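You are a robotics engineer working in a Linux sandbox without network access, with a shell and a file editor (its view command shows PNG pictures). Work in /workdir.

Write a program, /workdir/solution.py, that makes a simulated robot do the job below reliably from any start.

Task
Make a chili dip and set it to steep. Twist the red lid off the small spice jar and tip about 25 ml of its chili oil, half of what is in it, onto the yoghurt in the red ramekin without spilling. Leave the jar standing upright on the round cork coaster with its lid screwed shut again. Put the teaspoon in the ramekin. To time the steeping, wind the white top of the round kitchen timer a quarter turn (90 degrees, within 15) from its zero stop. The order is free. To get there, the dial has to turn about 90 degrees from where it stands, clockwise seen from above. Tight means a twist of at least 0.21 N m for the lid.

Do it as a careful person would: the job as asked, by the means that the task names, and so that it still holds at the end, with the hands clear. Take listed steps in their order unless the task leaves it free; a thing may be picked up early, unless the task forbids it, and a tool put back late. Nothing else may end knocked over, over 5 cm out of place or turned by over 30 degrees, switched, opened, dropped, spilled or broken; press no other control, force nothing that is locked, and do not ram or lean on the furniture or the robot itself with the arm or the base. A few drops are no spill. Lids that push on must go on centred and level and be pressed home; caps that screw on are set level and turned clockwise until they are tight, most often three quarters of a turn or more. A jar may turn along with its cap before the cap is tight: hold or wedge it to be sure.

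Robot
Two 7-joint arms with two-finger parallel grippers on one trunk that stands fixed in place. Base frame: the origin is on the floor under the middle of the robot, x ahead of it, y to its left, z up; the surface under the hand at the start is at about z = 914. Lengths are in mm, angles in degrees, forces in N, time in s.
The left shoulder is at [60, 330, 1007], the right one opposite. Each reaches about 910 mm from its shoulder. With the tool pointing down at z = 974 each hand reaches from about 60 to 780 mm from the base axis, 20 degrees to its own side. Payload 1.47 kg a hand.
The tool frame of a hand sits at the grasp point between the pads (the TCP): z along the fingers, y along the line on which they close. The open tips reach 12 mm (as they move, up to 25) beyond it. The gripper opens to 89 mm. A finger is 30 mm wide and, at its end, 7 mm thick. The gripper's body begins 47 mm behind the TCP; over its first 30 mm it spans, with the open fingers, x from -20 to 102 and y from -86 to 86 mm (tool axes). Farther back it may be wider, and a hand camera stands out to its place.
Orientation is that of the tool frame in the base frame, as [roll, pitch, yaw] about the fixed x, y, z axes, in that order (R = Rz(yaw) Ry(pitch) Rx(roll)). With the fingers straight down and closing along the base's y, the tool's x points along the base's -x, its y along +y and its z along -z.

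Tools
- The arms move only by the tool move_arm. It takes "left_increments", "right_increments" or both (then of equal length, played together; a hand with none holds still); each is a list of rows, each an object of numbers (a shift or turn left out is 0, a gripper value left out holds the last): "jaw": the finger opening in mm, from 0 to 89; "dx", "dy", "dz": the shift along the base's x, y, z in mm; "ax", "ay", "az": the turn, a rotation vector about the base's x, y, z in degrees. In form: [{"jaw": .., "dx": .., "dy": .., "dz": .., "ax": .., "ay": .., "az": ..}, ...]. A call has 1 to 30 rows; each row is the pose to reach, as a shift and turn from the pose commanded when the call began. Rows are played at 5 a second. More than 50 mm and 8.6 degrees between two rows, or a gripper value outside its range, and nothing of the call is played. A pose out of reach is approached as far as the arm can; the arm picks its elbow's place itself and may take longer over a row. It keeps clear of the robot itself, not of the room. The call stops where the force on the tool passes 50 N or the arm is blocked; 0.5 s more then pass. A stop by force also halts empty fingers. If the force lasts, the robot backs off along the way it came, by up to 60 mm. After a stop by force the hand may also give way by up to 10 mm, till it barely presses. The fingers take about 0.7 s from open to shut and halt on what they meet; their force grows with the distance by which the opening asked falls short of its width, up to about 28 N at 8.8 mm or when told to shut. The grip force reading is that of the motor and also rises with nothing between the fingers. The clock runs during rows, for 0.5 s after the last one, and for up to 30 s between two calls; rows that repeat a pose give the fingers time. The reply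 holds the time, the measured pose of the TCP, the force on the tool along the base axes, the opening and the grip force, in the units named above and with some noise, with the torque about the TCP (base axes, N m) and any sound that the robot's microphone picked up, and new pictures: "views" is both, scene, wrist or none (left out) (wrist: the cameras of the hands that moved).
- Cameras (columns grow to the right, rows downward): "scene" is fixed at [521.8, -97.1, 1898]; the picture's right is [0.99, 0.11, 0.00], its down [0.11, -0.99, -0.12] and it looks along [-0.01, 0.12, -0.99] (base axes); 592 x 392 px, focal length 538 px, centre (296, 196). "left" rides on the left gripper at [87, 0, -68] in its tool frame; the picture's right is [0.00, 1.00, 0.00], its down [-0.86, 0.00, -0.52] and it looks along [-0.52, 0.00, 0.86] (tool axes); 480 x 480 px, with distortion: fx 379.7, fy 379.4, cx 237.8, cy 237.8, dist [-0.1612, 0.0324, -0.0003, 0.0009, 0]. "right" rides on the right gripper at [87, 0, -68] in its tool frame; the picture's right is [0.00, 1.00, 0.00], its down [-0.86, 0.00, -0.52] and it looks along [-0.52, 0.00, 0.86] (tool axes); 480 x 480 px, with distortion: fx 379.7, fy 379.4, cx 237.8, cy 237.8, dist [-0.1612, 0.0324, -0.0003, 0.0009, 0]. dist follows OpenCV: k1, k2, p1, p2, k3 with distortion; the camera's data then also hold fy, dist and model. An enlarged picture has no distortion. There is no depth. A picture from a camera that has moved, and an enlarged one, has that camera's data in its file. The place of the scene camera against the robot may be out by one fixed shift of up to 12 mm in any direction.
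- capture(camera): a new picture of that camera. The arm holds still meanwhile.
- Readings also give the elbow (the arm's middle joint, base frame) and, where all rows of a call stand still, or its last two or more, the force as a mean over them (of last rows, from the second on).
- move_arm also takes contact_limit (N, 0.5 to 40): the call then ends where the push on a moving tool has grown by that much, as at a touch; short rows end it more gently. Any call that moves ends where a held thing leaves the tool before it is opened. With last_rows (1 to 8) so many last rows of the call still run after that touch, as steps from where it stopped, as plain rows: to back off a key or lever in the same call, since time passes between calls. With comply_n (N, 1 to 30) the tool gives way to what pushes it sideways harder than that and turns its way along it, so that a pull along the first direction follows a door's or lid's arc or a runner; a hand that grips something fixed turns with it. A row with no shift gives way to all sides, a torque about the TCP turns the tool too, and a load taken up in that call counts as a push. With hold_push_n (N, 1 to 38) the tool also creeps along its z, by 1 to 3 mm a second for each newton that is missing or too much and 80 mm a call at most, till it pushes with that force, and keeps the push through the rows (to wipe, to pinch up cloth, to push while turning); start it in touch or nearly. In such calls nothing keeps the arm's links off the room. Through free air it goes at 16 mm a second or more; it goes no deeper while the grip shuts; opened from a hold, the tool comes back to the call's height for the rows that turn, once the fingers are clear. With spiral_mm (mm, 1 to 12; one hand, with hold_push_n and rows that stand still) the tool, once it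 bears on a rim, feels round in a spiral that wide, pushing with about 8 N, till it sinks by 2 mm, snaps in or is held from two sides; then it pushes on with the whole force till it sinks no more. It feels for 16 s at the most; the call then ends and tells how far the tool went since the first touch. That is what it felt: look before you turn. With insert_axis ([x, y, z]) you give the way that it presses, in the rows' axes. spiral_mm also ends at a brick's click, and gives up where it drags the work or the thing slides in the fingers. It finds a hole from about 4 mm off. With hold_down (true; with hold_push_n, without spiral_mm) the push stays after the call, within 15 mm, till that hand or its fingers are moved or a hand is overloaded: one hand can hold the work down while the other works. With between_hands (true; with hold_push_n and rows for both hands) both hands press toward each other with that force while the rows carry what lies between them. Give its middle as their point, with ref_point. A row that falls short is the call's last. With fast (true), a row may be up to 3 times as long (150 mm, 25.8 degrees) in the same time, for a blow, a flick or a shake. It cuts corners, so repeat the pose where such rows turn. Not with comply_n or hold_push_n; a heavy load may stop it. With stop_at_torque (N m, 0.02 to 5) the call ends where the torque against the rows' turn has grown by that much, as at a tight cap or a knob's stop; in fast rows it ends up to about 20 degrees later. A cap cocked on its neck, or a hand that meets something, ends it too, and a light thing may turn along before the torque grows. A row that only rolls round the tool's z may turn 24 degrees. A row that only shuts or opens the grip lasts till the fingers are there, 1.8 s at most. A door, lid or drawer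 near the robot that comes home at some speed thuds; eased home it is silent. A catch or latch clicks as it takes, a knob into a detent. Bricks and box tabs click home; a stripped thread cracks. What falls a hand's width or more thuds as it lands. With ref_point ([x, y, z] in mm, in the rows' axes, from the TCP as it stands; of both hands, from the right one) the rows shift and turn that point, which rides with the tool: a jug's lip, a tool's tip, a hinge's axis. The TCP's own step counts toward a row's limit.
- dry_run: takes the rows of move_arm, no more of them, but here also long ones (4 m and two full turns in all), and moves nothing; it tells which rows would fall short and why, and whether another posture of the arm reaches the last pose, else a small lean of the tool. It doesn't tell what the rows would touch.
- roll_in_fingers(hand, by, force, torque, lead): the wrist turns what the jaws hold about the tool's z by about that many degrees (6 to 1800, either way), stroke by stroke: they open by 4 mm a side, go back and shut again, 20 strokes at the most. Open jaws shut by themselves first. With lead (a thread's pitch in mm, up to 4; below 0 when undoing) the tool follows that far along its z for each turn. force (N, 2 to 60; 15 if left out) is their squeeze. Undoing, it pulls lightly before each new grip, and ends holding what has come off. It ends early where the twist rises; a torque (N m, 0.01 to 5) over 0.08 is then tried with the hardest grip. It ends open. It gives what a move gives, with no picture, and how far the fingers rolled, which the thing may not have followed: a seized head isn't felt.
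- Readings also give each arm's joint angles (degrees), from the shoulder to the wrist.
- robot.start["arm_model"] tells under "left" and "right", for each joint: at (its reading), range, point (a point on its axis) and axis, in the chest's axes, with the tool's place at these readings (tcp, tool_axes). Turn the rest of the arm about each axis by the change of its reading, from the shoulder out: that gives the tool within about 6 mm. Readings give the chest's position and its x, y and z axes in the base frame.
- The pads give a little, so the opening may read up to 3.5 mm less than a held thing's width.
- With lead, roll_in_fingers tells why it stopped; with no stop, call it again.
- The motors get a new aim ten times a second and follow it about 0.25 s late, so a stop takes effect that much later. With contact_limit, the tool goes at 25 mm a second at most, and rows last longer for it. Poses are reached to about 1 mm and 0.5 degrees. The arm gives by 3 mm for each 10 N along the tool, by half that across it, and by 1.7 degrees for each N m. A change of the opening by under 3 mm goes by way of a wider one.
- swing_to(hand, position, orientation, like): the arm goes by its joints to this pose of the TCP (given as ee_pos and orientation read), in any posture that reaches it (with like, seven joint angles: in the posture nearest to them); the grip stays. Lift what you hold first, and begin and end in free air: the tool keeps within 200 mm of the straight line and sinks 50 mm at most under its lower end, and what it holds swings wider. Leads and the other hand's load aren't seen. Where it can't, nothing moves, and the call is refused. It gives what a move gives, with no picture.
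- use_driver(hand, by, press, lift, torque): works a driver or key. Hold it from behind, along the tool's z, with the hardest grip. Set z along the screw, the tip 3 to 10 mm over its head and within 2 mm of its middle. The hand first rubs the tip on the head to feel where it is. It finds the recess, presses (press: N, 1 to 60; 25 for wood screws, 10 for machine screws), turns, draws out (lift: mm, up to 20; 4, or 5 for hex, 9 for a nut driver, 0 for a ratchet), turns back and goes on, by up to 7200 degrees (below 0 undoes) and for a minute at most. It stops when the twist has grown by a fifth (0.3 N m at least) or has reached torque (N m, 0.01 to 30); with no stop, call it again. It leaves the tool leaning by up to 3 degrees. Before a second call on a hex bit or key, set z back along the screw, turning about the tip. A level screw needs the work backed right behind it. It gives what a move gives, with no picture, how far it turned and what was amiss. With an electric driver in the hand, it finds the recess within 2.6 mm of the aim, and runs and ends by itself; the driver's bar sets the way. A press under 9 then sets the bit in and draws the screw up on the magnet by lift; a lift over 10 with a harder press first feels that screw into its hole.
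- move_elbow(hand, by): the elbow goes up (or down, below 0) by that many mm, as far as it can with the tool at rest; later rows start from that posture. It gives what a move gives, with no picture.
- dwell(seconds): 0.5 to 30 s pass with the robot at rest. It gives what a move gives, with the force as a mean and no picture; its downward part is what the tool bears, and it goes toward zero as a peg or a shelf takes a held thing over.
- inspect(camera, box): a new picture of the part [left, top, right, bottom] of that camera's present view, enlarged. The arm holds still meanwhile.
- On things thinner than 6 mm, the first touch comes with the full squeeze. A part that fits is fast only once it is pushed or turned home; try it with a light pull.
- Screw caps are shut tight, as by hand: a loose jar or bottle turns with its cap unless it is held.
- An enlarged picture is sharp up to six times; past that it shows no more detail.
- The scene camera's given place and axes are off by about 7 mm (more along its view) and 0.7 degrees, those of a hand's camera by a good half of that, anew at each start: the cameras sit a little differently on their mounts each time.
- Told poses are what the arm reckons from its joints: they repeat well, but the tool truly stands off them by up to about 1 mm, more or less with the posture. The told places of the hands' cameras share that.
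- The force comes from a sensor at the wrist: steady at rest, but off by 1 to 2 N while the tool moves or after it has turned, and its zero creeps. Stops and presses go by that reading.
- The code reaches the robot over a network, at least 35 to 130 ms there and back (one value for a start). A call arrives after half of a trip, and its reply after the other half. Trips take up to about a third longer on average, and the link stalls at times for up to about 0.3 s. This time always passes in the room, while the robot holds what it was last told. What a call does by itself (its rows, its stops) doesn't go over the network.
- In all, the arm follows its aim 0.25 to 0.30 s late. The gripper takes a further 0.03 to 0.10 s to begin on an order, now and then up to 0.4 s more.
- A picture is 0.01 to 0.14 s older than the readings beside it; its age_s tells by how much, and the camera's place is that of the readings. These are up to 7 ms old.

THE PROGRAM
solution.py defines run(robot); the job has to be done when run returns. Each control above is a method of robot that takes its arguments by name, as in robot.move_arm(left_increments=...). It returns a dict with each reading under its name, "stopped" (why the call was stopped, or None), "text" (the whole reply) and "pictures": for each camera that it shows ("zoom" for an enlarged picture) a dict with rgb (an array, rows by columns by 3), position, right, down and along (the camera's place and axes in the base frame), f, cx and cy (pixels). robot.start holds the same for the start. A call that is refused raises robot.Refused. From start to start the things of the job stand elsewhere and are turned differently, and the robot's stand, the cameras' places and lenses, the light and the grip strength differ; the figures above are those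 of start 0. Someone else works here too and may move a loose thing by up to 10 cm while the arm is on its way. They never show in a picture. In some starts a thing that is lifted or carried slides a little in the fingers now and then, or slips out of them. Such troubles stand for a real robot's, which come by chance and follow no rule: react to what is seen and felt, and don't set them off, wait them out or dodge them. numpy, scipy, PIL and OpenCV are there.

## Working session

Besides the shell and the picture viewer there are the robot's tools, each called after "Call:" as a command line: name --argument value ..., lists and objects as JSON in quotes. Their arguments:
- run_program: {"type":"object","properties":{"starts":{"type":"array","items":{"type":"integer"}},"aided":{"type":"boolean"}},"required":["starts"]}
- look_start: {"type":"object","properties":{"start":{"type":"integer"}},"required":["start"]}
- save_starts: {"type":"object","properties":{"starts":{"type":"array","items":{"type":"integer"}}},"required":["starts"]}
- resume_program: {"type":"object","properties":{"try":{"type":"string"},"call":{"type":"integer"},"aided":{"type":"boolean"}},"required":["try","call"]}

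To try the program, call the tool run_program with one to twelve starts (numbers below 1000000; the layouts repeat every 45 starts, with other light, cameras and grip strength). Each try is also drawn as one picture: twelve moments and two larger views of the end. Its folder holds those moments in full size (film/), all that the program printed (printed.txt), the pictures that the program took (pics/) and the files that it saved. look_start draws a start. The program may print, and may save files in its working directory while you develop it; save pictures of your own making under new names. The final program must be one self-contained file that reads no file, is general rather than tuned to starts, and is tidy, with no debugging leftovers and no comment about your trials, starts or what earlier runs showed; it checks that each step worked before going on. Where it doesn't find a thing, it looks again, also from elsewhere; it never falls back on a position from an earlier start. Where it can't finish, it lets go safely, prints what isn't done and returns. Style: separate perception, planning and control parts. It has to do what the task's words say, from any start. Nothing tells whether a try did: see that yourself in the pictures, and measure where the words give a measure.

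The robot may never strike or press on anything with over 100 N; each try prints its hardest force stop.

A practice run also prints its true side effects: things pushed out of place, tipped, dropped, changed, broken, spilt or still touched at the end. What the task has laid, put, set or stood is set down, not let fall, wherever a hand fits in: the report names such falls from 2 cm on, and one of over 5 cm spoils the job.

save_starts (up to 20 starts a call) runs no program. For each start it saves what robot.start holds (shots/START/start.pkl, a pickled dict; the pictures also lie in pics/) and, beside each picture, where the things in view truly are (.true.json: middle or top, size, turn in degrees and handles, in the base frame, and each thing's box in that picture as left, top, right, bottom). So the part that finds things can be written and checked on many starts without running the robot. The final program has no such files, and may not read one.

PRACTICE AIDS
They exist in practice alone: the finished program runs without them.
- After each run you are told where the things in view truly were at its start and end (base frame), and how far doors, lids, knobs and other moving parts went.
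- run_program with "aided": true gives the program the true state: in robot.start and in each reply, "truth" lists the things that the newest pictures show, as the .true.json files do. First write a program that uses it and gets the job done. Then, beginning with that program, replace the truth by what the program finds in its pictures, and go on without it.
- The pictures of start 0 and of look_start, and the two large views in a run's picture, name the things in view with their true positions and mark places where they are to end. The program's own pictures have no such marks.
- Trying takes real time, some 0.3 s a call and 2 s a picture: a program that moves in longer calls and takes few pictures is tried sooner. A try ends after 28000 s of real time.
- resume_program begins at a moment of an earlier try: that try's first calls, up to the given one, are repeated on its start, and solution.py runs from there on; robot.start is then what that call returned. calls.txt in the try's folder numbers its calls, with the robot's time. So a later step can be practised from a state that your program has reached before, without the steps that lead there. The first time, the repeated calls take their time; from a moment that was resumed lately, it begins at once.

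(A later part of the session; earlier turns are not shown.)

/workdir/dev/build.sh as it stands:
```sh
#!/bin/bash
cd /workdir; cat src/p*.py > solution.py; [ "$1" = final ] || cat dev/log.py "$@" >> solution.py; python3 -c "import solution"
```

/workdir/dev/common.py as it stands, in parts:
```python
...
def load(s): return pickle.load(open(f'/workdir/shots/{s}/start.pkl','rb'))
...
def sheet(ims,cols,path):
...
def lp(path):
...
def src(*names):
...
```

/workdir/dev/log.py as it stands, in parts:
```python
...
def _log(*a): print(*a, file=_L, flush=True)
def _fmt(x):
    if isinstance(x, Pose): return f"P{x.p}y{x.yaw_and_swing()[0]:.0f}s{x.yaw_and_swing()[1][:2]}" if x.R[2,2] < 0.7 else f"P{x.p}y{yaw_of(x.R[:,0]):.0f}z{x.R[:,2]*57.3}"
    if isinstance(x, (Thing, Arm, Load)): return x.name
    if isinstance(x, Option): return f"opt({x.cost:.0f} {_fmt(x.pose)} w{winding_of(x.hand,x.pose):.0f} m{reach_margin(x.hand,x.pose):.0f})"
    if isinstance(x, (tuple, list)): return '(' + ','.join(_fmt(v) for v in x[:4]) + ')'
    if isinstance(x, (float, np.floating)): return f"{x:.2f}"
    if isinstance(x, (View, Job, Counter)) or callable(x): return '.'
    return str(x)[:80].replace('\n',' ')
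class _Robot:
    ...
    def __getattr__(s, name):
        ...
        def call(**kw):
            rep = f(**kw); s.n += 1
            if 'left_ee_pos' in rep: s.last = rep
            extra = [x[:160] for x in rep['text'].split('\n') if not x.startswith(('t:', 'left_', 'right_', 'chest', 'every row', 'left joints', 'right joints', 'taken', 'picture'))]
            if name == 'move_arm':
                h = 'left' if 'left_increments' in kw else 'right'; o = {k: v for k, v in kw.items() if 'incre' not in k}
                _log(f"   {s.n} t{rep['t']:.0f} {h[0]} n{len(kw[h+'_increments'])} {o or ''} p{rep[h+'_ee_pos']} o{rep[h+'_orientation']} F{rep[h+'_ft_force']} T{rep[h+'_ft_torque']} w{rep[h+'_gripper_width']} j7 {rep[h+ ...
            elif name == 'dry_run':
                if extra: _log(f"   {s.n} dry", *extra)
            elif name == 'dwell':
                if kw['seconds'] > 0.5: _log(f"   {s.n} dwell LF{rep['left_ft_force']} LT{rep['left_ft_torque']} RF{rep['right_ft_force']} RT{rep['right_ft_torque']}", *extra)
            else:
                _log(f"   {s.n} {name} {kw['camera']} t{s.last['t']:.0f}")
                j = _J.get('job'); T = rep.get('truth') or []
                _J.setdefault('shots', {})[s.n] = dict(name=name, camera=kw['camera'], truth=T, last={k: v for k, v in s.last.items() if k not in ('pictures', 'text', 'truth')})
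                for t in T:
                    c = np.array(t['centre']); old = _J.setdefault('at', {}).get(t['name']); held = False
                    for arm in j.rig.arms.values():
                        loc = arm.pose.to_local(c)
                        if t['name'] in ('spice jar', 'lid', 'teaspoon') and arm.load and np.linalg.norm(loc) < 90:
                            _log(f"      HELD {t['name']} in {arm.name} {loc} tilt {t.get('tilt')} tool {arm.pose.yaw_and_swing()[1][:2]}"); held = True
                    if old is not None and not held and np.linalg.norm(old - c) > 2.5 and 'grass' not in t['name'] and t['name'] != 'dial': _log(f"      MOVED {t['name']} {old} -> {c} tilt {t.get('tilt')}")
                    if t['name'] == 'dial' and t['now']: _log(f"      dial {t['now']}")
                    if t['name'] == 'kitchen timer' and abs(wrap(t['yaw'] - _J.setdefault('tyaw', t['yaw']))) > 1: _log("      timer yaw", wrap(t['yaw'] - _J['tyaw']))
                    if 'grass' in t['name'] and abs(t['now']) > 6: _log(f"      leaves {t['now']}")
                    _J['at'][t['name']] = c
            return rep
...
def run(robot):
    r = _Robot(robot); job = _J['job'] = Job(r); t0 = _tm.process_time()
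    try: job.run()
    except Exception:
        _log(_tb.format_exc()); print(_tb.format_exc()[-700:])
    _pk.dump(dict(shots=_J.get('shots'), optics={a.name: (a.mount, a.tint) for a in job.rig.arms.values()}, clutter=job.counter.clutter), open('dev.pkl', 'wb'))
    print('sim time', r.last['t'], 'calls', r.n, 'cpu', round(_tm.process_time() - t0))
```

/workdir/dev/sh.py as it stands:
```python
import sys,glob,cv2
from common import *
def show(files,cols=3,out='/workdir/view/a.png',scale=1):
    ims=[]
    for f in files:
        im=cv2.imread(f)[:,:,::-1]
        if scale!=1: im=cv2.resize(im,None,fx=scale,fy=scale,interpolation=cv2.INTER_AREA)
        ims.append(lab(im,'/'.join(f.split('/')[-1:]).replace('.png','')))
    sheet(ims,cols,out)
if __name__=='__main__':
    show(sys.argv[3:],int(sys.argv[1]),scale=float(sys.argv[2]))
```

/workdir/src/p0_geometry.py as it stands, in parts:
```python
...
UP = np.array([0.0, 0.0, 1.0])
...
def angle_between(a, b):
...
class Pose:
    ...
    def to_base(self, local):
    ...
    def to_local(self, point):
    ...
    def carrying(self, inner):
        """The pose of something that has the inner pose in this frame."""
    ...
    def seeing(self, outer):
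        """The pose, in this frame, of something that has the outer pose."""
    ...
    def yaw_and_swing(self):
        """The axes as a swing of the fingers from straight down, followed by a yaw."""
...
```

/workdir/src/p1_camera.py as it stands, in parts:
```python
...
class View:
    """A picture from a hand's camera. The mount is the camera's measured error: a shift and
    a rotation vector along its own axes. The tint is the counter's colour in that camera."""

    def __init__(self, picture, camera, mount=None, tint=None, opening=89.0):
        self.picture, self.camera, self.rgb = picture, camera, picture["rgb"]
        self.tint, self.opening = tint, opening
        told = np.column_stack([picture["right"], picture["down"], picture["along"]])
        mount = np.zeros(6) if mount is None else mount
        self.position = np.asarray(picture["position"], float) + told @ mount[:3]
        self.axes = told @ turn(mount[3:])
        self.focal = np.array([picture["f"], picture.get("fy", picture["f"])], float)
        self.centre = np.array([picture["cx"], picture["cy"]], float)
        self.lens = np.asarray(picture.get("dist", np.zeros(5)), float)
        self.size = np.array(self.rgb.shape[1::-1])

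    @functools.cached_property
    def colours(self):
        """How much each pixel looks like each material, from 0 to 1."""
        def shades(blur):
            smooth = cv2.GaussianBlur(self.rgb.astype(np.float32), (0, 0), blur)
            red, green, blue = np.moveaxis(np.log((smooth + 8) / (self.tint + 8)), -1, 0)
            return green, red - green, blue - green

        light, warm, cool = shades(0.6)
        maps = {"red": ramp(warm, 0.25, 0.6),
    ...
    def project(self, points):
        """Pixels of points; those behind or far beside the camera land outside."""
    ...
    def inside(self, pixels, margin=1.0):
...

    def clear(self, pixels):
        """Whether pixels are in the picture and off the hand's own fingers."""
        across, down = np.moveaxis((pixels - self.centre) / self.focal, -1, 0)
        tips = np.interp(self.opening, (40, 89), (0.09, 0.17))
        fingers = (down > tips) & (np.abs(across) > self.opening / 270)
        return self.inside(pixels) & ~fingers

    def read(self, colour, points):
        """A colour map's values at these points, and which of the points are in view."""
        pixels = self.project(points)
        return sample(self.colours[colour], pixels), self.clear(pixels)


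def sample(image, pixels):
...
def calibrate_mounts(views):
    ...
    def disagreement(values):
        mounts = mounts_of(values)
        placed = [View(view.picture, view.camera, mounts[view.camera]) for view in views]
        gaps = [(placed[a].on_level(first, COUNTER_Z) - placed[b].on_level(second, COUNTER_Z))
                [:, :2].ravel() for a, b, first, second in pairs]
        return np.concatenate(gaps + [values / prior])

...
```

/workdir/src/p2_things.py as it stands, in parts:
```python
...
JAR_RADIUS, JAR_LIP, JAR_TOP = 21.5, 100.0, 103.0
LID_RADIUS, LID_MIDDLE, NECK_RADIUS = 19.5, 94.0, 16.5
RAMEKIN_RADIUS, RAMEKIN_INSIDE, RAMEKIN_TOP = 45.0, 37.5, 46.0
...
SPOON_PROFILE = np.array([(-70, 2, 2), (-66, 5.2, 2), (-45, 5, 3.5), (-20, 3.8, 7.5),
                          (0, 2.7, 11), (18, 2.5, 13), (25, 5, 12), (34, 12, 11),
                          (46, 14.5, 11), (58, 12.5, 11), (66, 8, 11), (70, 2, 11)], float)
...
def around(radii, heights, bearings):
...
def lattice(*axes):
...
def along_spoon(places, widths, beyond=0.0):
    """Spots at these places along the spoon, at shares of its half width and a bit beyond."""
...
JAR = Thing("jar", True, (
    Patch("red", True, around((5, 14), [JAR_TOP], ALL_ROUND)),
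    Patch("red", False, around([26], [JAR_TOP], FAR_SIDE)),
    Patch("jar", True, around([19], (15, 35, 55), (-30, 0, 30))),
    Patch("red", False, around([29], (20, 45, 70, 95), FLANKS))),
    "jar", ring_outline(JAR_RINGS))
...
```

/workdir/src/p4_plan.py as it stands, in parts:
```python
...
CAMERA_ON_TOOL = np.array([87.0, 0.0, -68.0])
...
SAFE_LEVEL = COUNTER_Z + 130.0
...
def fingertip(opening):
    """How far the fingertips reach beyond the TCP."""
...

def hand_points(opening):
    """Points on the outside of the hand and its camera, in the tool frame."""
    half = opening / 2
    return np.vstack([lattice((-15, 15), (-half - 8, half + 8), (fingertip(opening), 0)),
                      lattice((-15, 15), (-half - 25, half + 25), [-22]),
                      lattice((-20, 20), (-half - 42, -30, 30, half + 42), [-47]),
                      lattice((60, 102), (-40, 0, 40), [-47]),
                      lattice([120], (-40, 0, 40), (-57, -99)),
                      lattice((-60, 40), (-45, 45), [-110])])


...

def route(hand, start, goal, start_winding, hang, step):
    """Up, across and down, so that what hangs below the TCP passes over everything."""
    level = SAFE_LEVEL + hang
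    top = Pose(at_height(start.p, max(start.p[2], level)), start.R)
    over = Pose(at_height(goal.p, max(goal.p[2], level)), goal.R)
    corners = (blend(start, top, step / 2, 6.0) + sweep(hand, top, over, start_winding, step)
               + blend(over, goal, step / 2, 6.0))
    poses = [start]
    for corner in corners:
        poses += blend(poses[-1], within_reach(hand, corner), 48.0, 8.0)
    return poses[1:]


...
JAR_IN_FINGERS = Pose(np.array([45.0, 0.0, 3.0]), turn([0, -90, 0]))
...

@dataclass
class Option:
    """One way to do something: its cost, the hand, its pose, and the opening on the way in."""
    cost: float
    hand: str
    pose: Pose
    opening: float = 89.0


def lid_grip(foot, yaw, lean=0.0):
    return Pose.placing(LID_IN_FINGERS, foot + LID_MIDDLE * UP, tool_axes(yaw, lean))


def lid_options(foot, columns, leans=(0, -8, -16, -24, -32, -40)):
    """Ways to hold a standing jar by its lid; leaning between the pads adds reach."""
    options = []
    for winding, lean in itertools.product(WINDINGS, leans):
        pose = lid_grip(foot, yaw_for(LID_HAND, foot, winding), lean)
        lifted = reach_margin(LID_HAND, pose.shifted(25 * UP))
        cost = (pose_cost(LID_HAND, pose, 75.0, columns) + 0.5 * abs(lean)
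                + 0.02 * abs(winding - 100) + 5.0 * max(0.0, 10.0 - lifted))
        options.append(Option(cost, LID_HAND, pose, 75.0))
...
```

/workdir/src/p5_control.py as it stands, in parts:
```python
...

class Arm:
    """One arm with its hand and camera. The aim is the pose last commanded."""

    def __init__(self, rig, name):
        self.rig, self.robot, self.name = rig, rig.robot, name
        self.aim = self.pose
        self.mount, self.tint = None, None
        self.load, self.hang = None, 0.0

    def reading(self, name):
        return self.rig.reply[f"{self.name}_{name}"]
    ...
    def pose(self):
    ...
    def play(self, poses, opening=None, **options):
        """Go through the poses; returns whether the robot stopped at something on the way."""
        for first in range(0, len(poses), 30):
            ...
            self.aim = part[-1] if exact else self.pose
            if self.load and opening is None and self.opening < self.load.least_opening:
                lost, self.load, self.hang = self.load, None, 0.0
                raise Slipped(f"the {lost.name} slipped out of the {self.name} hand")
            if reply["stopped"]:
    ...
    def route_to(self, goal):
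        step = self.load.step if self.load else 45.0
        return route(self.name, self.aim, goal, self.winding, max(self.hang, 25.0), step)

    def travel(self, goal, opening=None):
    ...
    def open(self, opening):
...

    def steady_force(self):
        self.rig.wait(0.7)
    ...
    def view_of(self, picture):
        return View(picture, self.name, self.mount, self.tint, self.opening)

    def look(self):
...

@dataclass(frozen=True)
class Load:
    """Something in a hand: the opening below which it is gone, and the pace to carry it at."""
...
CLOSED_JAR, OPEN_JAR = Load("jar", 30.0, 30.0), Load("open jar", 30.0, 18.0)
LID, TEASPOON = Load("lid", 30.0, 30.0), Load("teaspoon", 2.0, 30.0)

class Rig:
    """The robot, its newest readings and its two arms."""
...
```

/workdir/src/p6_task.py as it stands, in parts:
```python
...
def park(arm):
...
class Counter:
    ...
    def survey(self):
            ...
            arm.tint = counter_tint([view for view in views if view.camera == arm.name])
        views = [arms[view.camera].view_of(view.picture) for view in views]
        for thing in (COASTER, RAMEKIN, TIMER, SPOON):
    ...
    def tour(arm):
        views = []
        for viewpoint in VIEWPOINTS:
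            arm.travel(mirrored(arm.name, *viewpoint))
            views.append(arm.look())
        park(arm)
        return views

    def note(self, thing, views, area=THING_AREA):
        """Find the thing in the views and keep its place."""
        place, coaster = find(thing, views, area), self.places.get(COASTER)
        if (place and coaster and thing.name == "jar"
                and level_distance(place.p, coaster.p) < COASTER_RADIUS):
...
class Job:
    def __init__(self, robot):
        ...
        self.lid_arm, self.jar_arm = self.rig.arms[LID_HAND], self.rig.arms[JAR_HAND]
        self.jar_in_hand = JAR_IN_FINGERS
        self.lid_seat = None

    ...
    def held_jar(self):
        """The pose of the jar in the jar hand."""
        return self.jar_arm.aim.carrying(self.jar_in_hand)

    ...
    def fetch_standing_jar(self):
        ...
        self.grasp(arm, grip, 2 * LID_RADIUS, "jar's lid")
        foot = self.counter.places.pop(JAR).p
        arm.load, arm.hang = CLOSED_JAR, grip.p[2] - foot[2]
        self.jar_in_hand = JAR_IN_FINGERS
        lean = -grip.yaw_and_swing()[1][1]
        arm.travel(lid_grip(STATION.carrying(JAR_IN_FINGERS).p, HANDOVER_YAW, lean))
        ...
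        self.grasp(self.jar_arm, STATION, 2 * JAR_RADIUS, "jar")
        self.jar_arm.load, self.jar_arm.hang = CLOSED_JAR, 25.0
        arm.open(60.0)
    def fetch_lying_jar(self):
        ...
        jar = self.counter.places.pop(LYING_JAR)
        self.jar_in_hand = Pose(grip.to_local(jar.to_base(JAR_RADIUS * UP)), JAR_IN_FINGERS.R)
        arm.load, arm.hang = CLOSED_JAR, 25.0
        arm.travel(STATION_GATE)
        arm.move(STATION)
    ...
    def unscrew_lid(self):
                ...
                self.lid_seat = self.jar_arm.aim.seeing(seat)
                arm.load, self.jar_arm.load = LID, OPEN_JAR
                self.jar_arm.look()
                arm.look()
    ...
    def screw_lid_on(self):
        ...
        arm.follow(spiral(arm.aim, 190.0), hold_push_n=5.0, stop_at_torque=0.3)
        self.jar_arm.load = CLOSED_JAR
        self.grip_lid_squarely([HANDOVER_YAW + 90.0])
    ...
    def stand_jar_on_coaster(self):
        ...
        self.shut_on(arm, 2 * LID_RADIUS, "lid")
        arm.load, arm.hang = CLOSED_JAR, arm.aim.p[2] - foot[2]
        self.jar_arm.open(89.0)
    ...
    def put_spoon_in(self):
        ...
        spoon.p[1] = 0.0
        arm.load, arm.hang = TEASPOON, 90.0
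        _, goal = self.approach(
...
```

```bash
cd /workdir; wc -l src/*; cut -c1-200 runs/014_start0/log.txt | sed -n '30,205p'
```

```text
  127 src/p0_geometry.py
  174 src/p1_camera.py
  236 src/p2_things.py
   77 src/p3_measure.py
  230 src/p4_plan.py
  146 src/p5_control.py
  442 src/p6_task.py
 1432 total
   41 t76 r n12  p[269.6, -400.6, 1249.3] o[-179.9, -0.2, 109.9] F[0.0, -0.5, 0.0] T[0.08, 0.01, 0.0] w88.7 j7 -110.1
< calibrate_mounts((.,.,.,.)) = {'left': array([-3.9,  1.1,  7.5,  0.1, -0. ,  0. ]), 'right': array([ 3.3,  0.1
< note(coaster, (.,.,.,.)) = P[407.3  33.1 914. ]y0z[ 0.   0.  57.3]
< note(ramekin, (.,.,.,.)) = P[ 425.6 -171.1  914. ]y0z[ 0.   0.  57.3]
< note(timer, (.,.,.,.)) = P[485.6 192.8 914. ]y0z[ 0.   0.  57.3]
< note(teaspoon, (.,.,.,.)) = P[ 715.9 -127.3  914. ]y70z[ 0.   0.  57.3]
< note(jar, (.,.,.,.)) = P[534.3 111.  914. ]y0z[ 0.   0.  57.3]
> bring_jar_to_station()
> fetch_standing_jar()
> approach(jar, (75.00,28.00))
< choose = (left,opt(0 P[ 534.3  111.  1023. ]y85s[0. 0.] w110 m119))
   43 t87 l n14  p[534.4, 110.9, 1097.5] o[180.0, -0.1, -95.0] F[0.2, -0.2, 0.3] T[0.02, 0.01, 0.0] w74.9 j7 -72.2
   45 capture left t88
< note(coaster, (.), ((267.29,547.29),(-106.86,173.14))) = P[407.4  32.5 914. ]y0z[ 0.   0.  57.3]
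< note(timer, (.), ((345.61,625.61),(52.84,332.84))) = P[485.7 193.4 914. ]y0z[ 0.   0.  57.3]
< note(jar, (.), ((394.28,674.28),(-28.98,251.02))) = P[534.9 111.4 914. ]y0z[ 0.   0.  57.3]
   46 t91 l n10 {'contact_limit': 6.0} p[534.5, 111.2, 1051.1] o[180.0, -0.1, -95.0] F[0.3, 0.1, 0.0] T[-0.02, 0.04, 0.0] w74.9 j7 -72.1
   48 capture left t92
< note(timer, (.), ((345.72,625.72),(53.40,333.40))) = P[485.6 193.4 914. ]y0z[ 0.   0.  57.3]
< note(jar, (.), ((394.94,674.94),(-28.59,251.41))) = P[534.9 112.  914. ]y0z[ 0.   0.  57.3]
< approach = (left,P[ 534.9  112.  1023. ]y85s[0. 0.])
> grasp(left, P[ 534.9  112.  1023. ]y85s[0. 0.], 39.00, jar's lid)
   49 t94 l n6 {'contact_limit': 6.0} p[534.8, 111.6, 1022.7] o[180.0, -0.1, -95.0] F[-0.1, 0.0, -0.1] T[-0.01, -0.01, -0.01] w74.9 j7 -72.1
> shut_on(left, 39.00, jar's lid)
   50 t96 l n3  p[535.0, 111.8, 1022.8] o[-180.0, -0.1, -94.6] F[0.1, -0.2, 0.1] T[0.01, 0.0, 0.0] w38.9 j7 -71.8
   51 t99 l n15  p[503.0, 39.6, 1169.0] o[-179.9, -0.1, -97.8] F[0.1, 0.1, -1.7] T[-0.01, 0.03, 0.0] w38.9 j7 -67.2
   53 t105 r n20  p[399.5, -80.2, 1159.9] o[179.9, 44.9, 171.7] F[0.1, -0.1, -0.4] T[0.0, -0.04, 0.02] w88.7 j7 -111.2
   54 t107 r n8  p[430.5, 49.7, 1104.7] o[62.1, 89.9, 54.0] F[0.0, -0.1, -0.2] T[-0.01, -0.04, 0.03] w88.7 j7 -51.8
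   56 capture right t108
      HELD spice jar in left [ 0.6  0.  59. ] tilt 0 tool [-0.1  0.1]
      HELD lid in left [ 0.7 -0.1 14. ] tilt 0 tool [-0.1  0.1]
> grasp(right, P[ 500.   40. 1105.]y-8s[ -0. -90.], 43.00, jar)
   57 t112 r n15 {'contact_limit': 6.0} p[500.6, 40.2, 1105.1] o[-128.7, 90.0, -136.9] F[0.0, -0.2, -0.1] T[0.0, -0.02, 0.03] w88.7 j7 -52.1
> shut_on(right, 43.00, jar)
   58 t114 r n3  p[500.6, 40.0, 1104.7] o[4.1, 90.0, -4.1] F[-0.1, -0.2, -0.2] T[-0.02, -0.02, 0.0] w41.2 j7 -52.2
   59 t115 l n2  p[503.1, 39.7, 1168.9] o[-179.9, 0.0, -97.8] F[-0.3, 0.2, 0.2] T[-0.03, -0.04, 0.0] w59.6 j7 -67.2
> unscrew_lid()
> grip_lid_squarely((82.00,-8.00))
   60 t116 l n2  p[503.2, 39.7, 1168.9] o[-179.9, 0.0, -97.8] F[-0.2, 0.1, 0.1] T[-0.02, -0.02, 0.0] w55.6 j7 -67.2
   61 t117 l n2  p[503.2, 39.7, 1168.9] o[-179.9, 0.0, -97.8] F[-0.3, 0.1, 0.2] T[-0.01, -0.04, 0.0] w55.6 j7 -67.2
   63 dwell LF[-0.3, 0.0, 0.2] LT[0.0, -0.04, 0.0] RF[0.0, 0.4, 0.0] RT[0.0, 0.0, -0.06]
> shut_on(left, 39.00, lid)
   64 t121 l n3  p[503.2, 39.8, 1168.9] o[-179.9, 0.0, -97.8] F[-0.4, 0.1, 0.3] T[-0.02, -0.03, -0.01] w38.9 j7 -67.2
   65 dwell LF[-0.4, 0.1, 0.3] LT[-0.02, -0.04, 0.0] RF[0.1, 0.2, 0.1] RT[0.0, 0.02, -0.04]
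   66 t124 l n2  p[503.2, 39.8, 1168.8] o[-179.9, 0.0, -97.8] F[-0.3, -0.1, 0.1] T[0.0, -0.05, 0.0] w55.6 j7 -67.2
   67 t127 l n15  p[503.0, 39.4, 1168.8] o[-179.8, -0.1, 172.1] F[-0.4, 0.1, 0.2] T[-0.01, -0.03, 0.0] w55.6 j7 -155.4
   69 dwell LF[-0.3, 0.2, 0.2] LT[-0.02, -0.02, 0.0] RF[-0.1, -0.1, -0.3] RT[0.01, -0.04, 0.02]
> shut_on(left, 39.00, lid)
   70 t131 l n3  p[503.1, 39.4, 1168.7] o[-179.8, -0.1, 172.1] F[-0.2, 0.1, 0.4] T[0.0, 0.0, 0.01] w39.2 j7 -155.3
   71 dwell LF[-0.3, 0.2, 0.3] LT[0.0, -0.02, 0.0] RF[0.2, -0.2, -0.1] RT[0.01, 0.0, 0.01]
   72 t138 l n24  p[502.9, 39.5, 1172.1] o[179.9, -0.1, 97.2] F[-0.3, 0.0, 0.1] T[-0.02, -0.04, 0.0] w39.2 j7 123.4
   73 t141 l n10 {'contact_limit': 7.0} p[503.2, 39.8, 1196.5] o[179.9, -0.1, 97.0] F[0.0, 0.1, -0.1] T[-0.01, 0.01, 0.0] w39.2 j7 122.8
   75 capture right t142
      HELD spice jar in left [-0.9 -0.3 86.6] tilt 0 tool [0.1 0.1]
      HELD spice jar in right [-5.5 -0.6  2.5] tilt 0 tool [ -0. -90.]
      HELD lid in left [ 0.2 -0.1 14.6] tilt 0 tool [0.1 0.1]
      HELD lid in right [-77.5   0.3   2.4] tilt 0 tool [ -0. -90.]
   77 capture left t143
      HELD spice jar in left [-0.8 -0.3 86.6] tilt 0 tool [0.1 0.1]
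      HELD spice jar in right [-5.5 -0.6  2.5] tilt 0 tool [  0. -90.]
      HELD lid in left [ 0.3 -0.1 14.6] tilt 0 tool [0.1 0.1]
      HELD lid in right [-77.5   0.3   2.4] tilt 0 tool [  0. -90.]
> pour_oil()
   78 t147 l n16  p[369.6, 329.5, 1100.0] o[179.7, 0.1, 70.0] F[0.0, 0.0, 0.1] T[0.01, -0.01, 0.0] w39.2 j7 98.3
   79 t152 r n21  p[400.1, -79.9, 1159.3] o[-179.8, 45.1, 172.3] F[0.4, -0.3, -2.0] T[0.05, 0.03, 0.02] w41.2 j7 -113.6
> watch_level()
< choose = (right,opt(0 P[ 418.1 -168.8 1060.5]y-17s[ -0. -35.] w41 m314))
   81 t155 r n12  p[418.2, -169.1, 1060.5] o[-179.9, 35.0, 163.5] F[-0.2, -0.3, -1.6] T[0.06, 0.0, 0.03] w41.2 j7 -114.6
   83 capture right t156
      HELD spice jar in right [-5.4 -0.3  3. ] tilt 55 tool [  0. -35.]
      HELD lid in left [-0.4  0.2 14.9] tilt 1 tool [ 0.3 -0.1]
< note(ramekin, (.), ((285.63,565.63),(-311.06,-31.06))) = P[ 428.1 -171.7  914. ]y0z[ 0.   0.  57.3]
< watch_level = -16.51
   85 capture right t157
      HELD spice jar in right [-6.  -0.2  2.3] tilt 55 tool [  0. -35.]
      HELD lid in left [-0.4  0.2 14.9] tilt 1 tool [ 0.3 -0.1]
   86 inspect right t157
      HELD spice jar in right [-6.  -0.2  2.3] tilt 55 tool [  0. -35.]
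      HELD lid in left [-0.4  0.2 14.9] tilt 1 tool [ 0.3 -0.1]
< note(ramekin, (.)) = P[ 428.5 -171.6  914. ]y0z[ 0.   0.  57.3]
< read_level = 17.10
> tip_jar(-16.51, 81.00)
   87 t160 r n12  p[366.4, -153.2, 985.9] o[-179.8, 23.9, 163.6] F[0.0, -0.1, -1.5] T[0.04, 0.0, 0.01] w41.2 j7 -113.6
   88 t165 r n20  p[367.5, -153.3, 991.1] o[-179.8, 8.9, 163.7] F[-0.1, -0.4, -1.5] T[0.08, 0.0, -0.02] w41.2 j7 -125.3
   89 dwell LF[0.2, -0.1, 0.2] LT[0.01, 0.02, 0.0] RF[0.0, -0.4, -1.7] RT[0.08, 0.01, -0.01]
   90 t175 r n10  p[365.8, -153.6, 986.3] o[-179.9, 23.2, 163.6] F[0.1, -0.5, -1.5] T[0.08, 0.03, 0.02] w41.2 j7 -114.2
   91 dwell LF[-0.1, -0.2, 0.4] LT[0.03, -0.01, 0.0] RF[0.2, -0.4, -1.4] RT[0.06, 0.05, 0.01]
   92 t180 r n12  p[418.3, -168.9, 1060.4] o[-179.9, 35.1, 163.6] F[0.0, -0.6, -1.5] T[0.08, 0.02, 0.04] w41.2 j7 -114.8
   94 capture right t181
      HELD spice jar in right [-5.3 -0.5  1.6] tilt 55 tool [ -0.  -35.1]
      HELD lid in left [-0.4  0.2 14.9] tilt 1 tool [ 0.3 -0.1]
   95 inspect right t181
      HELD spice jar in right [-5.3 -0.5  1.6] tilt 55 tool [ -0.  -35.1]
      HELD lid in left [-0.4  0.2 14.9] tilt 1 tool [ 0.3 -0.1]
< note(ramekin, (.)) = P[ 428.4 -171.5  914. ]y0z[ 0.   0.  57.3]
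< read_level = 21.10
> tip_jar(-16.51, 84.33)
   96 t184 r n12  p[366.3, -153.1, 985.7] o[180.0, 24.0, 163.5] F[-0.1, -0.8, -1.3] T[0.12, 0.03, 0.05] w41.2 j7 -113.8
   97 t189 r n20  p[367.5, -153.1, 992.2] o[-180.0, 5.8, 163.6] F[0.4, -0.5, -1.5] T[0.08, 0.07, -0.01] w41.2 j7 -127.6
   98 dwell LF[0.2, -0.2, 0.2] LT[0.04, 0.02, 0.0] RF[0.3, -0.2, -1.4] RT[0.04, 0.07, -0.01]
   99 t199 r n10  p[365.6, -153.1, 985.8] o[179.9, 22.9, 163.4] F[0.3, -0.5, -1.4] T[0.08, 0.06, 0.01] w41.2 j7 -114.6
   100 dwell LF[0.3, -0.1, 0.1] LT[0.02, 0.04, 0.02] RF[0.3, -0.7, -1.3] RT[0.11, 0.06, 0.03]
   101 t203 r n12  p[418.5, -168.7, 1060.2] o[-179.9, 34.8, 163.6] F[0.1, 0.0, -1.9] T[0.0, -0.02, -0.02] w41.2 j7 -114.7
   103 capture right t204
      HELD spice jar in right [-5.4  0.2  2.8] tilt 55 tool [ -0.1 -34.8]
      HELD lid in left [-0.4  0.2 14.9] tilt 1 tool [ 0.3 -0.1]
   104 inspect right t204
      HELD spice jar in right [-5.4  0.2  2.8] tilt 55 tool [ -0.1 -34.8]
      HELD lid in left [-0.4  0.2 14.9] tilt 1 tool [ 0.3 -0.1]
< note(ramekin, (.)) = P[ 428.2 -171.6  914. ]y0z[ 0.   0.  57.3]
< read_level = 22.90
   105 t208 r n12  p[400.4, -80.2, 1160.3] o[179.9, 44.9, 171.9] F[0.2, -0.1, -1.5] T[0.01, 0.03, 0.0] w41.2 j7 -113.2
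   106 t213 r n21  p[500.2, 40.7, 1105.4] o[-125.2, 90.0, -133.3] F[0.3, 0.1, -1.6] T[0.0, -0.01, -0.02] w41.2 j7 -52.5
   108 capture right t214
      HELD spice jar in right [-5.6  0.2  2.7] tilt 0 tool [  0. -90.]
      HELD lid in left [ 0.4 -0.1 14.9] tilt 1 tool [ 0.3 -0.1]
> screw_lid_on()
   109 t218 l n16  p[503.1, 39.5, 1196.8] o[179.8, 0.2, 96.8] F[-0.3, 0.2, 0.6] T[-0.03, -0.04, 0.01] w39.2 j7 122.5
   111 capture left t219
      HELD spice jar in left [-0.3 -0.5 86.9] tilt 0 tool [ 0.3 -0.2]
      HELD spice jar in right [-5.2 -0.5  2.7] tilt 0 tool [  0. -90.]
      HELD lid in left [-0.5 -0.1 14.9] tilt 1 tool [ 0.3 -0.2]
      HELD lid in right [-77.2  -0.5   2.7] tilt 1 tool [  0. -90.]
   112 t223 l n22 {'contact_limit': 4.0} p[502.5, 39.9, 1170.8] o[179.8, 0.2, 96.8] F[1.5, -0.5, 1.0] T[0.03, 0.12, 0.01] w39.2 j7 123.2 stopped in row 21 (left hand): the force on the tool changed by
   113 t227 l n16 {'hold_push_n': 5.0, 'stop_at_torque': 0.3} p[502.6, 39.5, 1168.5] o[-179.6, -0.5, -93.1] F[0.7, -0.9, 4.5] T[0.11, 0.16, 0.03] w39.2 j7 -61.8
> grip_lid_squarely((172.00))
   114 t228 l n2  p[502.7, 39.6, 1165.6] o[-179.6, -0.5, -93.2] F[0.1, 0.0, -0.3] T[0.0, 0.02, 0.0] w56.0 j7 -61.8
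   115 t232 l n15  p[503.1, 39.3, 1166.2] o[-179.8, 0.1, -7.8] F[0.2, -0.2, -0.1] T[0.02, 0.03, -0.01] w56.0 j7 22.4
   117 t234 l n1  p[503.0, 39.6, 1169.6] o[179.7, 0.0, -7.9] F[0.2, 0.3, -0.3] T[-0.05, 0.02, -0.01] w56.0 j7 22.2
   119 dwell LF[0.2, 0.1, -0.2] LT[-0.02, 0.03, -0.01] RF[0.1, 0.1, -1.6] RT[0.0, 0.01, -0.03]
> shut_on(left, 39.00, lid)
   120 t238 l n3  p[503.0, 39.4, 1169.5] o[179.7, 0.0, -7.9] F[0.1, 0.0, 0.1] T[-0.01, 0.02, -0.01] w38.9 j7 22.2
   121 dwell LF[0.1, 0.1, 0.1] LT[-0.01, 0.03, -0.01] RF[0.1, -0.1, -2.0] RT[0.0, -0.01, 0.0]
   122 dwell LF[0.0, 0.3, -0.1] LT[-0.05, 0.0, -0.01] RF[0.0, 0.3, -1.8] RT[0.0, 0.02, -0.05]
< twist = -0.01
   123 t244 l n26 {'stop_at_torque': 0.2} p[502.9, 39.4, 1169.0] o[179.9, 0.0, -72.2] F[-0.1, -0.3, -0.1] T[0.07, 0.02, -0.1] w38.9 j7 -40.6 stopped in row 14 (left hand): the torque grew by the amoun
   124 dwell LF[0.5, 0.4, 0.0] LT[0.06, 0.04, -0.21] RF[0.0, -1.0, -1.7] RT[0.01, 0.01, 0.27]
< twist = -0.21
   125 t246 l n2  p[503.1, 39.1, 1169.0] o[179.8, 0.0, -75.6] F[0.2, -1.0, 0.1] T[0.01, 0.04, 0.28] w38.9 j7 -43.9
   126 dwell LF[0.2, -1.3, -0.2] LT[0.01, 0.07, 0.27] RF[0.4, 0.8, -1.0] RT[-0.01, 0.03, -0.24]
< twist = 0.27
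   127 t248 l n2  p[503.0, 39.9, 1168.7] o[179.8, -0.2, -79.4] F[0.0, -1.7, -0.1] T[0.04, 0.06, 0.35] w38.9 j7 -47.7
   128 dwell LF[-0.1, -1.6, 0.1] LT[0.02, 0.05, 0.34] RF[0.6, 1.1, -0.9] RT[-0.05, 0.04, -0.32]
< twist = 0.34
   129 t251 l n2  p[503.1, 39.6, 1168.5] o[179.8, -0.2, -83.2] F[-0.1, -1.2, -0.3] T[0.03, 0.03, 0.39] w38.9 j7 -51.4
   130 dwell LF[0.0, -0.9, -0.2] LT[0.04, 0.06, 0.39] RF[0.7, 0.6, -1.5] RT[-0.06, 0.04, -0.37]
< twist = 0.39
> stand_jar_on_coaster()
   131 t253 l n2  p[503.1, 39.6, 1168.5] o[179.8, -0.2, -84.2] F[0.4, -0.3, -0.1] T[0.06, 0.06, 0.01] w56.0 j7 -52.4
   132 t255 l n4  p[503.2, 39.2, 1169.4] o[179.7, -0.2, -97.9] F[0.3, -0.5, -0.3] T[0.08, 0.06, 0.02] w56.0 j7 -65.8
> shut_on(left, 39.00, lid)
   133 t256 l n3  p[503.1, 39.1, 1169.4] o[179.7, -0.2, -97.9] F[0.1, -0.4, -0.2] T[0.06, 0.04, 0.02] w38.9 j7 -65.7
   134 t258 r n2  p[500.4, 39.7, 1103.3] o[68.0, 90.0, 59.6] F[0.4, -0.1, 0.1] T[-0.01, 0.0, 0.0] w88.7 j7 -52.4
   135 t260 r n5  p[431.2, 49.3, 1103.3] o[80.8, 90.0, 72.5] F[0.7, -0.5, -0.1] T[-0.01, 0.0, 0.04] w88.7 j7 -52.1
   137 t261 r n1  p[430.8, 49.4, 1105.6] o[-109.6, 90.0, -117.9] F[0.3, -0.3, 0.0] T[0.0, 0.0, 0.03] w88.7 j7 -52.3
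   139 capture right t262
      HELD spice jar in left [ 0.1 -0.1 60.4] tilt 0 tool [0.3 0.2]
      HELD lid in left [ 0.3  0.2 15.4] tilt 0 tool [0.3 0.2]
   140 t265 r n8  p[400.0, -79.9, 1160.8] o[180.0, 45.0, 172.2] F[0.6, -0.1, 0.1] T[0.01, 0.08, -0.02] w88.7 j7 -113.0
   141 t269 r n20  p[269.8, -400.3, 1250.2] o[180.0, -0.2, 110.1] F[0.3, -1.0, 0.5] T[0.16, 0.06, -0.01] w88.7 j7 -111.7
> approach(coaster, (125.00,25.00))
< choose = (left,opt(0 P[ 407.4   32.5 1029. ]y54s[0. 0.] w95 m170))
   143 t272 l n8  p[407.4, 32.3, 1153.4] o[-179.9, -0.1, -125.4] F[0.3, -0.1, -0.4] T[0.03, 0.06, 0.01] w38.9 j7 -84.8
   145 capture left t273
      HELD spice jar in left [ 0.1 -0.5 60.5] tilt 0 tool [-0.1  0.1]
      HELD lid in left [-0.1  0.8 15.5] tilt 0 tool [-0.1  0.1]
< note(coaster, (.), ((267.37,547.37),(-107.51,172.49))) = P[407.7  33.2 914. ]y0z[ 0.   0.  57.3]
< note(timer, (.), ((345.60,625.60),(53.40,333.40))) = None
   146 t278 l n21 {'contact_limit': 6.0} p[408.3, 32.9, 1053.2] o[-179.9, -0.1, -125.3] F[-0.1, -0.1, -0.1] T[0.02, -0.01, 0.0] w38.9 j7 -84.9
   148 capture left t279
      HELD spice jar in left [-0.6 -0.3 60.4] tilt 0 tool [-0.1  0.1]
      HELD lid in left [ 0.   0.5 15.4] tilt 0 tool [-0.1  0.1]
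< note(coaster, (.), ((267.73,547.73),(-106.77,173.23))) = None
< note(timer, (.), ((345.60,625.60),(53.40,333.40))) = None
< choose = (left,opt(0 P[ 407.7   33.2 1029. ]y55s[0. 0.] w95 m170))
   150 t282 l n10  p[407.7, 33.1, 1153.4] o[-179.9, -0.1, -125.3] F[-0.2, -0.3, -0.2] T[0.04, -0.03, 0.0] w38.9 j7 -84.8
```

```bash
cd /workdir/dev; ls ../runs/014_start0/pics/*.png | xargs -n1 basename | tr '\n' ' '; python3 sh.py 4 0.8 $(ls ../runs/014_start0/pics/*.png | tail -n +16 | sed -n '1,6p;8p;12,14p;16,17p')
```

```text
000_left.png 000_right.png 000_scene.png 005_left.png 009_left.png 013_left.png 016_left.png 020_left.png 025_left.png 030_right.png 034_right.png 038_right.png 041_right.png 045_right.png 050_right.png 057_left.png 061_left.png 071_right.png 094_right.png 096_left.png 104_right.png 106_right.png 107_zoom.png 117_right.png 118_zoom.png 128_right.png 129_zoom.png 134_right.png 137_left.png 168_right.png 175_left.png 178_left.png 182_left.png 186_left.png 190_left.png 193_left.png 198_left.png 201_left.png 205_left.png 209_left.png 213_left.png 216_left.png 
```

View /workdir/view/a.png

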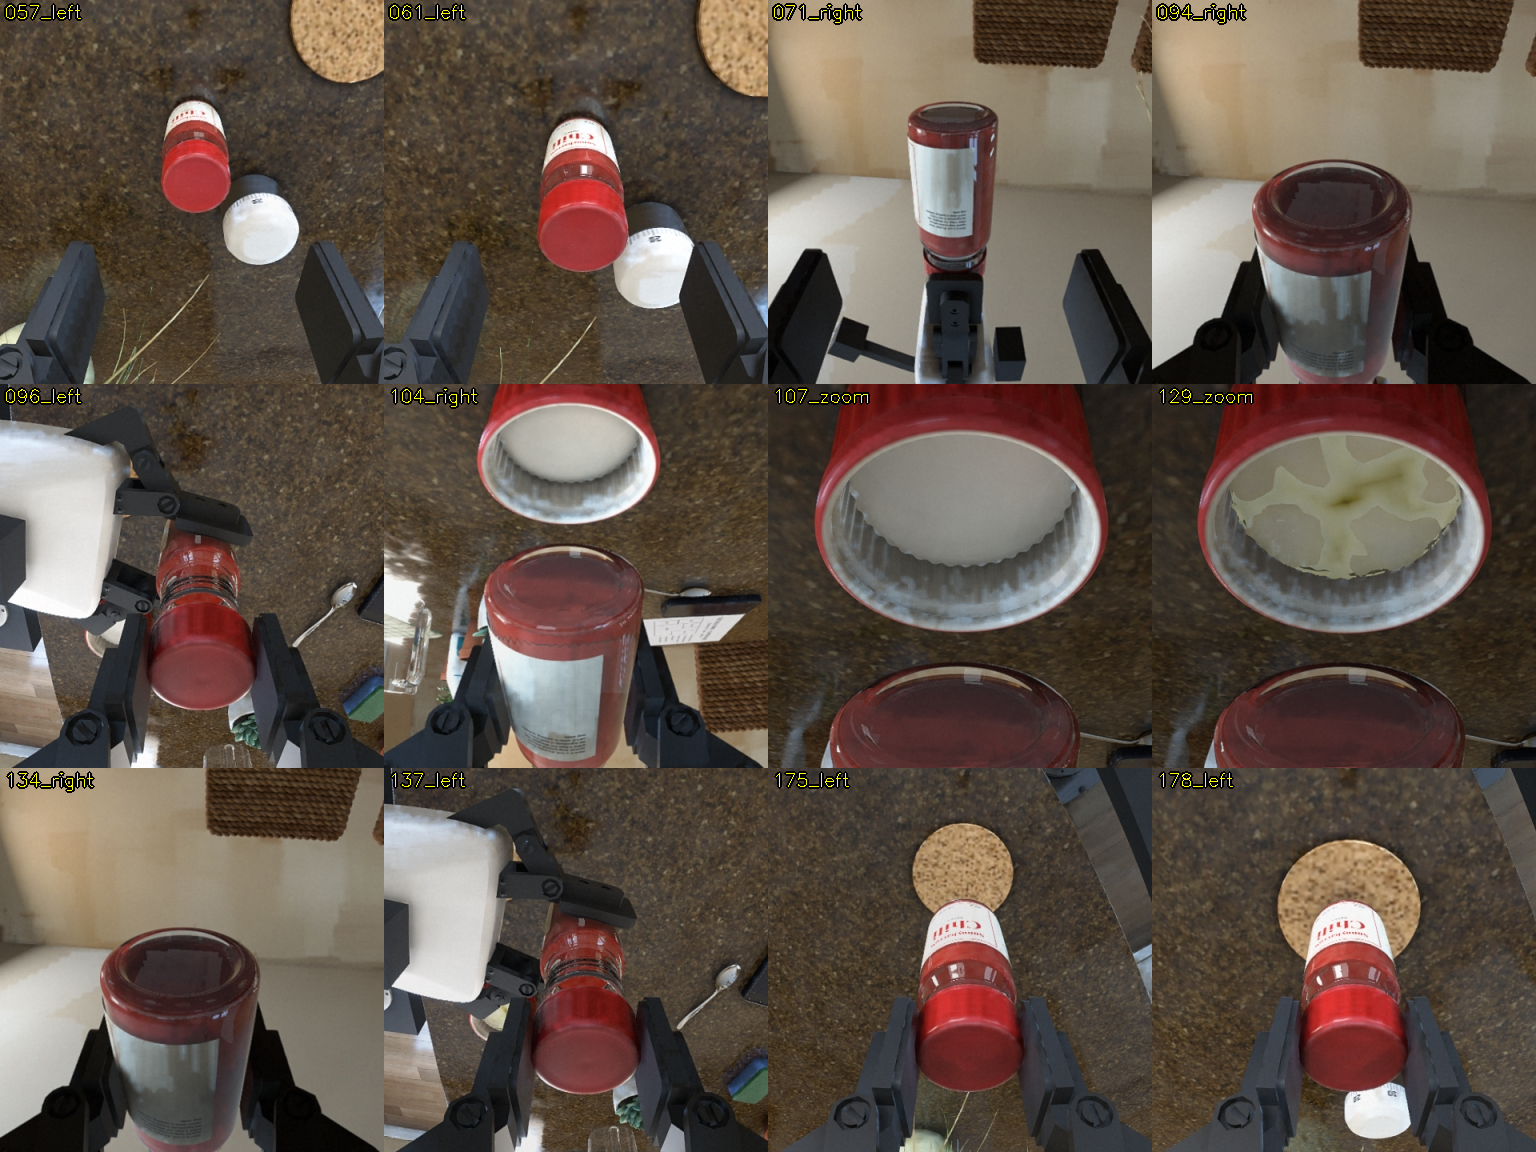

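```bash
cd /workdir; python3 - <<'E'
def sub(path,old,new,count=1):
    s=open(path).read(); assert old in s,(path,old); open(path,'w').write(s.replace(old,new) if count==0 else s.replace(old,new,count))
p='src/p1_camera.py'
sub(p,'''a rotation vector along its own axes. The tint is the counter's colour in that camera."""

    def __init__(self, picture, camera, mount=None, tint=None, opening=89.0):
        self.picture, self.camera, self.rgb = picture, camera, picture["rgb"]
        self.tint, self.opening = tint, opening
''','''a rotation vector along its own axes. The tint is the counter's colour in that camera.
    Each blocker holds the corners of something in the way: a finger or what it holds."""

    def __init__(self, picture, camera, mount=None, tint=None, blockers=()):
        self.picture, self.camera, self.rgb = picture, camera, picture["rgb"]
        self.tint, self.blockers = tint, blockers
''')
s=open(p).read(); a=s.index('    def clear(self'); b=s.index('    def read(self')
s=s[:a]+'''    def clear(self, pixels):
        """Whether pixels are in the picture with nothing of the hand's in the way."""
        return self.inside(pixels) & (sample(self.blocked, pixels) == 0)

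'''+s[b:]
s=s.replace('''    @functools.cached_property
    def colours(self):''','''    def calibrated(self, mount, tint=None):
        return View(self.picture, self.camera, mount, tint, self.blockers)

    @functools.cached_property
    def blocked(self):
        mask = np.zeros(self.rgb.shape[:2], np.uint8)
        for corners in self.blockers:
            cv2.fillConvexPoly(mask, cv2.convexHull(self.project(corners).astype(np.int32)), 255)
        return cv2.dilate(mask, np.ones((21, 21), np.uint8))

    @functools.cached_property
    def colours(self):''')
s=s.replace("[View(view.picture, view.camera, mounts[view.camera]) for view in views]","[view.calibrated(mounts[view.camera]) for view in views]")
open(p,'w').write(s)
p='src/p4_plan.py'
sub(p,'''def hand_points(opening):
    """Points on the outside of the hand and its camera, in the tool frame."""
    half = opening / 2
    return np.vstack([lattice((-15, 15), (-half - 8, half + 8), (fingertip(opening), 0)),
                      lattice((-15, 15), (-half - 25, half + 25), [-22]),
                      lattice((-20, 20), (-half - 42, -30, 30, half + 42), [-47]),
''','''def finger_points(opening, side):
    """The corners of one finger, in the tool frame."""
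    corners = np.vstack([lattice((-15, 15), (0, 8), [fingertip(opening)]),
                         lattice((-15, 15), (0, 28), [fingertip(opening) - 40]),
                         lattice((-15, 15), (0, 42), [-47])])
    return (corners + [0, opening / 2, 0]) * [1, side, 1]


def hand_points(opening):
    """Points on the outside of the hand and its camera, in the tool frame."""
    return np.vstack([finger_points(opening, -1), finger_points(opening, 1),
''')
sub(p,'''def route(hand, start, goal, start_winding, hang, step):
    """Up, across and down, so that what hangs below the TCP passes over everything."""
    level = SAFE_LEVEL + hang
''','''def route(hand, start, goal, start_winding, points, step):
    """Up, across and down, so that these points of the tool pass over everything."""
    level = SAFE_LEVEL - min((points @ pose.R[2]).min() for pose in (start, goal))
''')
p='src/p5_control.py'
sub(p,"        self.load, self.hang = None, 0.0\n\n    def reading","        self.load = None\n\n    def reading")
sub(p,"lost, self.load, self.hang = self.load, None, 0.0","lost, self.load = self.load, None")
sub(p,"self.opening < self.load.least_opening","self.opening < self.load.width - 5.0")
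sub(p,'''        step = self.load.step if self.load else 45.0
        return route(self.name, self.aim, goal, self.winding, max(self.hang, 25.0), step)
''','''        points, step = hand_points(self.opening), 45.0
        if self.load:
            points, step = np.vstack([points, self.load.points]), self.load.step
        return route(self.name, self.aim, goal, self.winding, points, step)
''')
sub(p,"        self.load, self.hang = None, 0.0\n","        self.load = None\n")
sub(p,'''    def steady_force''','''    def hold(self, name, pose):
        """Take note that the fingers hold that thing, which has this pose in the tool frame."""
        self.load = Load(name, pose, self.opening)

    def steady_force''')
sub(p,'''        return View(picture, self.name, self.mount, self.tint, self.opening)
''','''        parts = [finger_points(self.opening, side) for side in (-1, 1)]
        parts += [self.load.points] if self.load else []
        return View(picture, self.name, self.mount, self.tint,
                    [self.pose.to_base(points) for points in parts])
''')
s=open(p).read(); a=s.index('@dataclass(frozen=True)\nclass Load'); b=s.index('class Rig')
s=s[:a]+s[b:]
s=s.replace('''class Arm:''','''@dataclass
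class Load:
    """Something in a hand: its pose in the tool frame and the opening it was gripped at."""
    name: str
    pose: Pose
    width: float

    @property
    def points(self):
        if self.name == "teaspoon":
            return self.pose.to_base(along_spoon(SPOON_PROFILE[:, 0], (-1, 1)))
        radius, foot = (LID_RADIUS, LID_FOOT) if self.name == "lid" else (JAR_RADIUS, 0.0)
        return self.pose.to_base(around([radius], (foot, JAR_TOP), range(0, 360, 20)))

    @property
    def step(self):
        """The way it is carried in one row."""
        return 18.0 if self.name == "open jar" else 30.0


class Arm:''')
open(p,'w').write(s)
sub('src/p2_things.py',"LID_RADIUS, LID_MIDDLE, NECK_RADIUS = 19.5, 94.0, 16.5","LID_RADIUS, LID_FOOT, LID_MIDDLE, NECK_RADIUS = 19.5, 85.0, 94.0, 16.5")
p='src/p6_task.py'
sub(p,"[arms[view.camera].view_of(view.picture) for view in views]","[view.calibrated(mounts[view.camera], arms[view.camera].tint) for view in views]")
sub(p,'''        views = []
        for arm in self.rig.arms.values():
            if arm.load not in (OPEN_JAR, CLOSED_JAR):
                park(arm)
        for arm in self.rig.arms.values():
            if arm.load not in (OPEN_JAR, CLOSED_JAR):
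                views += self.tour(arm)
                for thing in forms:
                    if self.note(thing, views):
                        return thing
''','''        views = []
        free = [arm for arm in self.rig.arms.values() if not (arm.load and "jar" in arm.load.name)]
        for arm in free:
            park(arm)
        for arm in free:
            views += self.tour(arm)
            for thing in forms:
                if self.note(thing, views):
                    return thing
''')
sub(p,"        self.jar_in_hand = JAR_IN_FINGERS\n        self.lid_seat","        self.lid_seat")
sub(p,"self.jar_arm.aim.carrying(self.jar_in_hand)","self.jar_arm.aim.carrying(self.jar_arm.load.pose)")
sub(p,'''        foot = self.counter.places.pop(JAR).p
        arm.load, arm.hang = CLOSED_JAR, grip.p[2] - foot[2]
        self.jar_in_hand = JAR_IN_FINGERS
''','''        arm.hold("jar", grip.seeing(self.counter.places.pop(JAR)))
''')
sub(p,"self.jar_arm.load, self.jar_arm.hang = CLOSED_JAR, 25.0",'self.jar_arm.hold("jar", JAR_IN_FINGERS)')
sub(p,'''        self.jar_in_hand = Pose(grip.to_local(jar.to_base(JAR_RADIUS * UP)), JAR_IN_FINGERS.R)
        arm.load, arm.hang = CLOSED_JAR, 25.0
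''','''        arm.hold("jar", Pose(grip.to_local(jar.to_base(JAR_RADIUS * UP)), JAR_IN_FINGERS.R))
''')
sub(p,"                arm.load, self.jar_arm.load = LID, OPEN_JAR\n",'''                arm.hold("lid", seat.seeing(self.held_jar))
                self.jar_arm.load.name = "open jar"
''')
sub(p,"self.jar_in_hand","arm.load.pose",0)
sub(p,"self.jar_arm.load = CLOSED_JAR",'self.jar_arm.load.name = "jar"')
sub(p,"arm.load, arm.hang = CLOSED_JAR, arm.aim.p[2] - foot[2]",'arm.hold("jar", arm.aim.seeing(Pose(foot, np.eye(3))))')
sub(p,"arm.load, arm.hang = TEASPOON, 90.0",'arm.hold("teaspoon", spoon)')
sub('dev/log.py',"(Thing, Arm, Load)","(Thing, Arm)")
sub('dev/log.py','''if t['name'] in ('spice jar', 'lid', 'teaspoon') and arm.load and np.linalg.norm(loc) < 90:
                            _log(f"      HELD {t['name']} in {arm.name} {loc} tilt {t.get('tilt')} tool {arm.pose.yaw_and_swing()[1][:2]}"); held = True''',
'''if arm.load and t['name'].split()[-1] == arm.load.name.split()[-1]:
                            exp = arm.load.pose.to_base([0, 0, {'spice jar': 50, 'lid': 94, 'teaspoon': 7}[t['name']]]); et = angle_between(arm.pose.carrying(arm.load.pose).R[:, 2], UP)
                            _log(f"      {'SLID' if np.linalg.norm(loc - exp) > 3 or abs(t.get('tilt') - et) > 2 else 'held'} {t['name']} in {arm.name} off {loc - exp} tilt {t.get('tilt')} expected {et:.0f}"); held = True
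                        elif arm.load and t['name'] == 'lid' and arm.load.name == 'jar': held = True''')
sub('dev/log.py',"if isinstance(x, (tuple, list)): return","if isinstance(x, list) and x and isinstance(x[0], (tuple, View)): return '.'\n    if isinstance(x, (tuple, list)): return")
sub('dev/log.py',"print(_tb.format_exc()[-700:])","print(_tb.format_exc()[-200:])")
E
dev/build.sh; cat > dev/t9.py <<'E'
from common import *
G=src('p0','p1','p2','p3','p4'); globals().update({k:v for k,v in G.items() if not k.startswith('__')})
out=[]
for f,w in (('014_start0/pics/005_left',88.7),('014_start0/pics/057_left',75),('014_start0/pics/178_left',39),('012_start0/pics/042_right',0)):
    p=lp('../runs/'+f); v=View(p,'left')
    Rc=np.array([[0,1,0],[-.857,0,-.515],[-.515,0,.857]]).T; R=v.axes@Rc.T; pose=Pose(v.position-R@CAMERA_ON_TOOL,R)
    v=View(p,'left',None,None,[pose.to_base(finger_points(w,s)) for s in (-1,1)])
    im=v.rgb.copy(); im[v.blocked>0,1]=np.clip(im[v.blocked>0,1].astype(int)+50,0,255); out.append(im)
sheet([cv2.resize(o,None,fx=.7,fy=.7) for o in out],4,'../view/a.png')
E
cd dev; python3 t9.py
```

```text
(no output)
```

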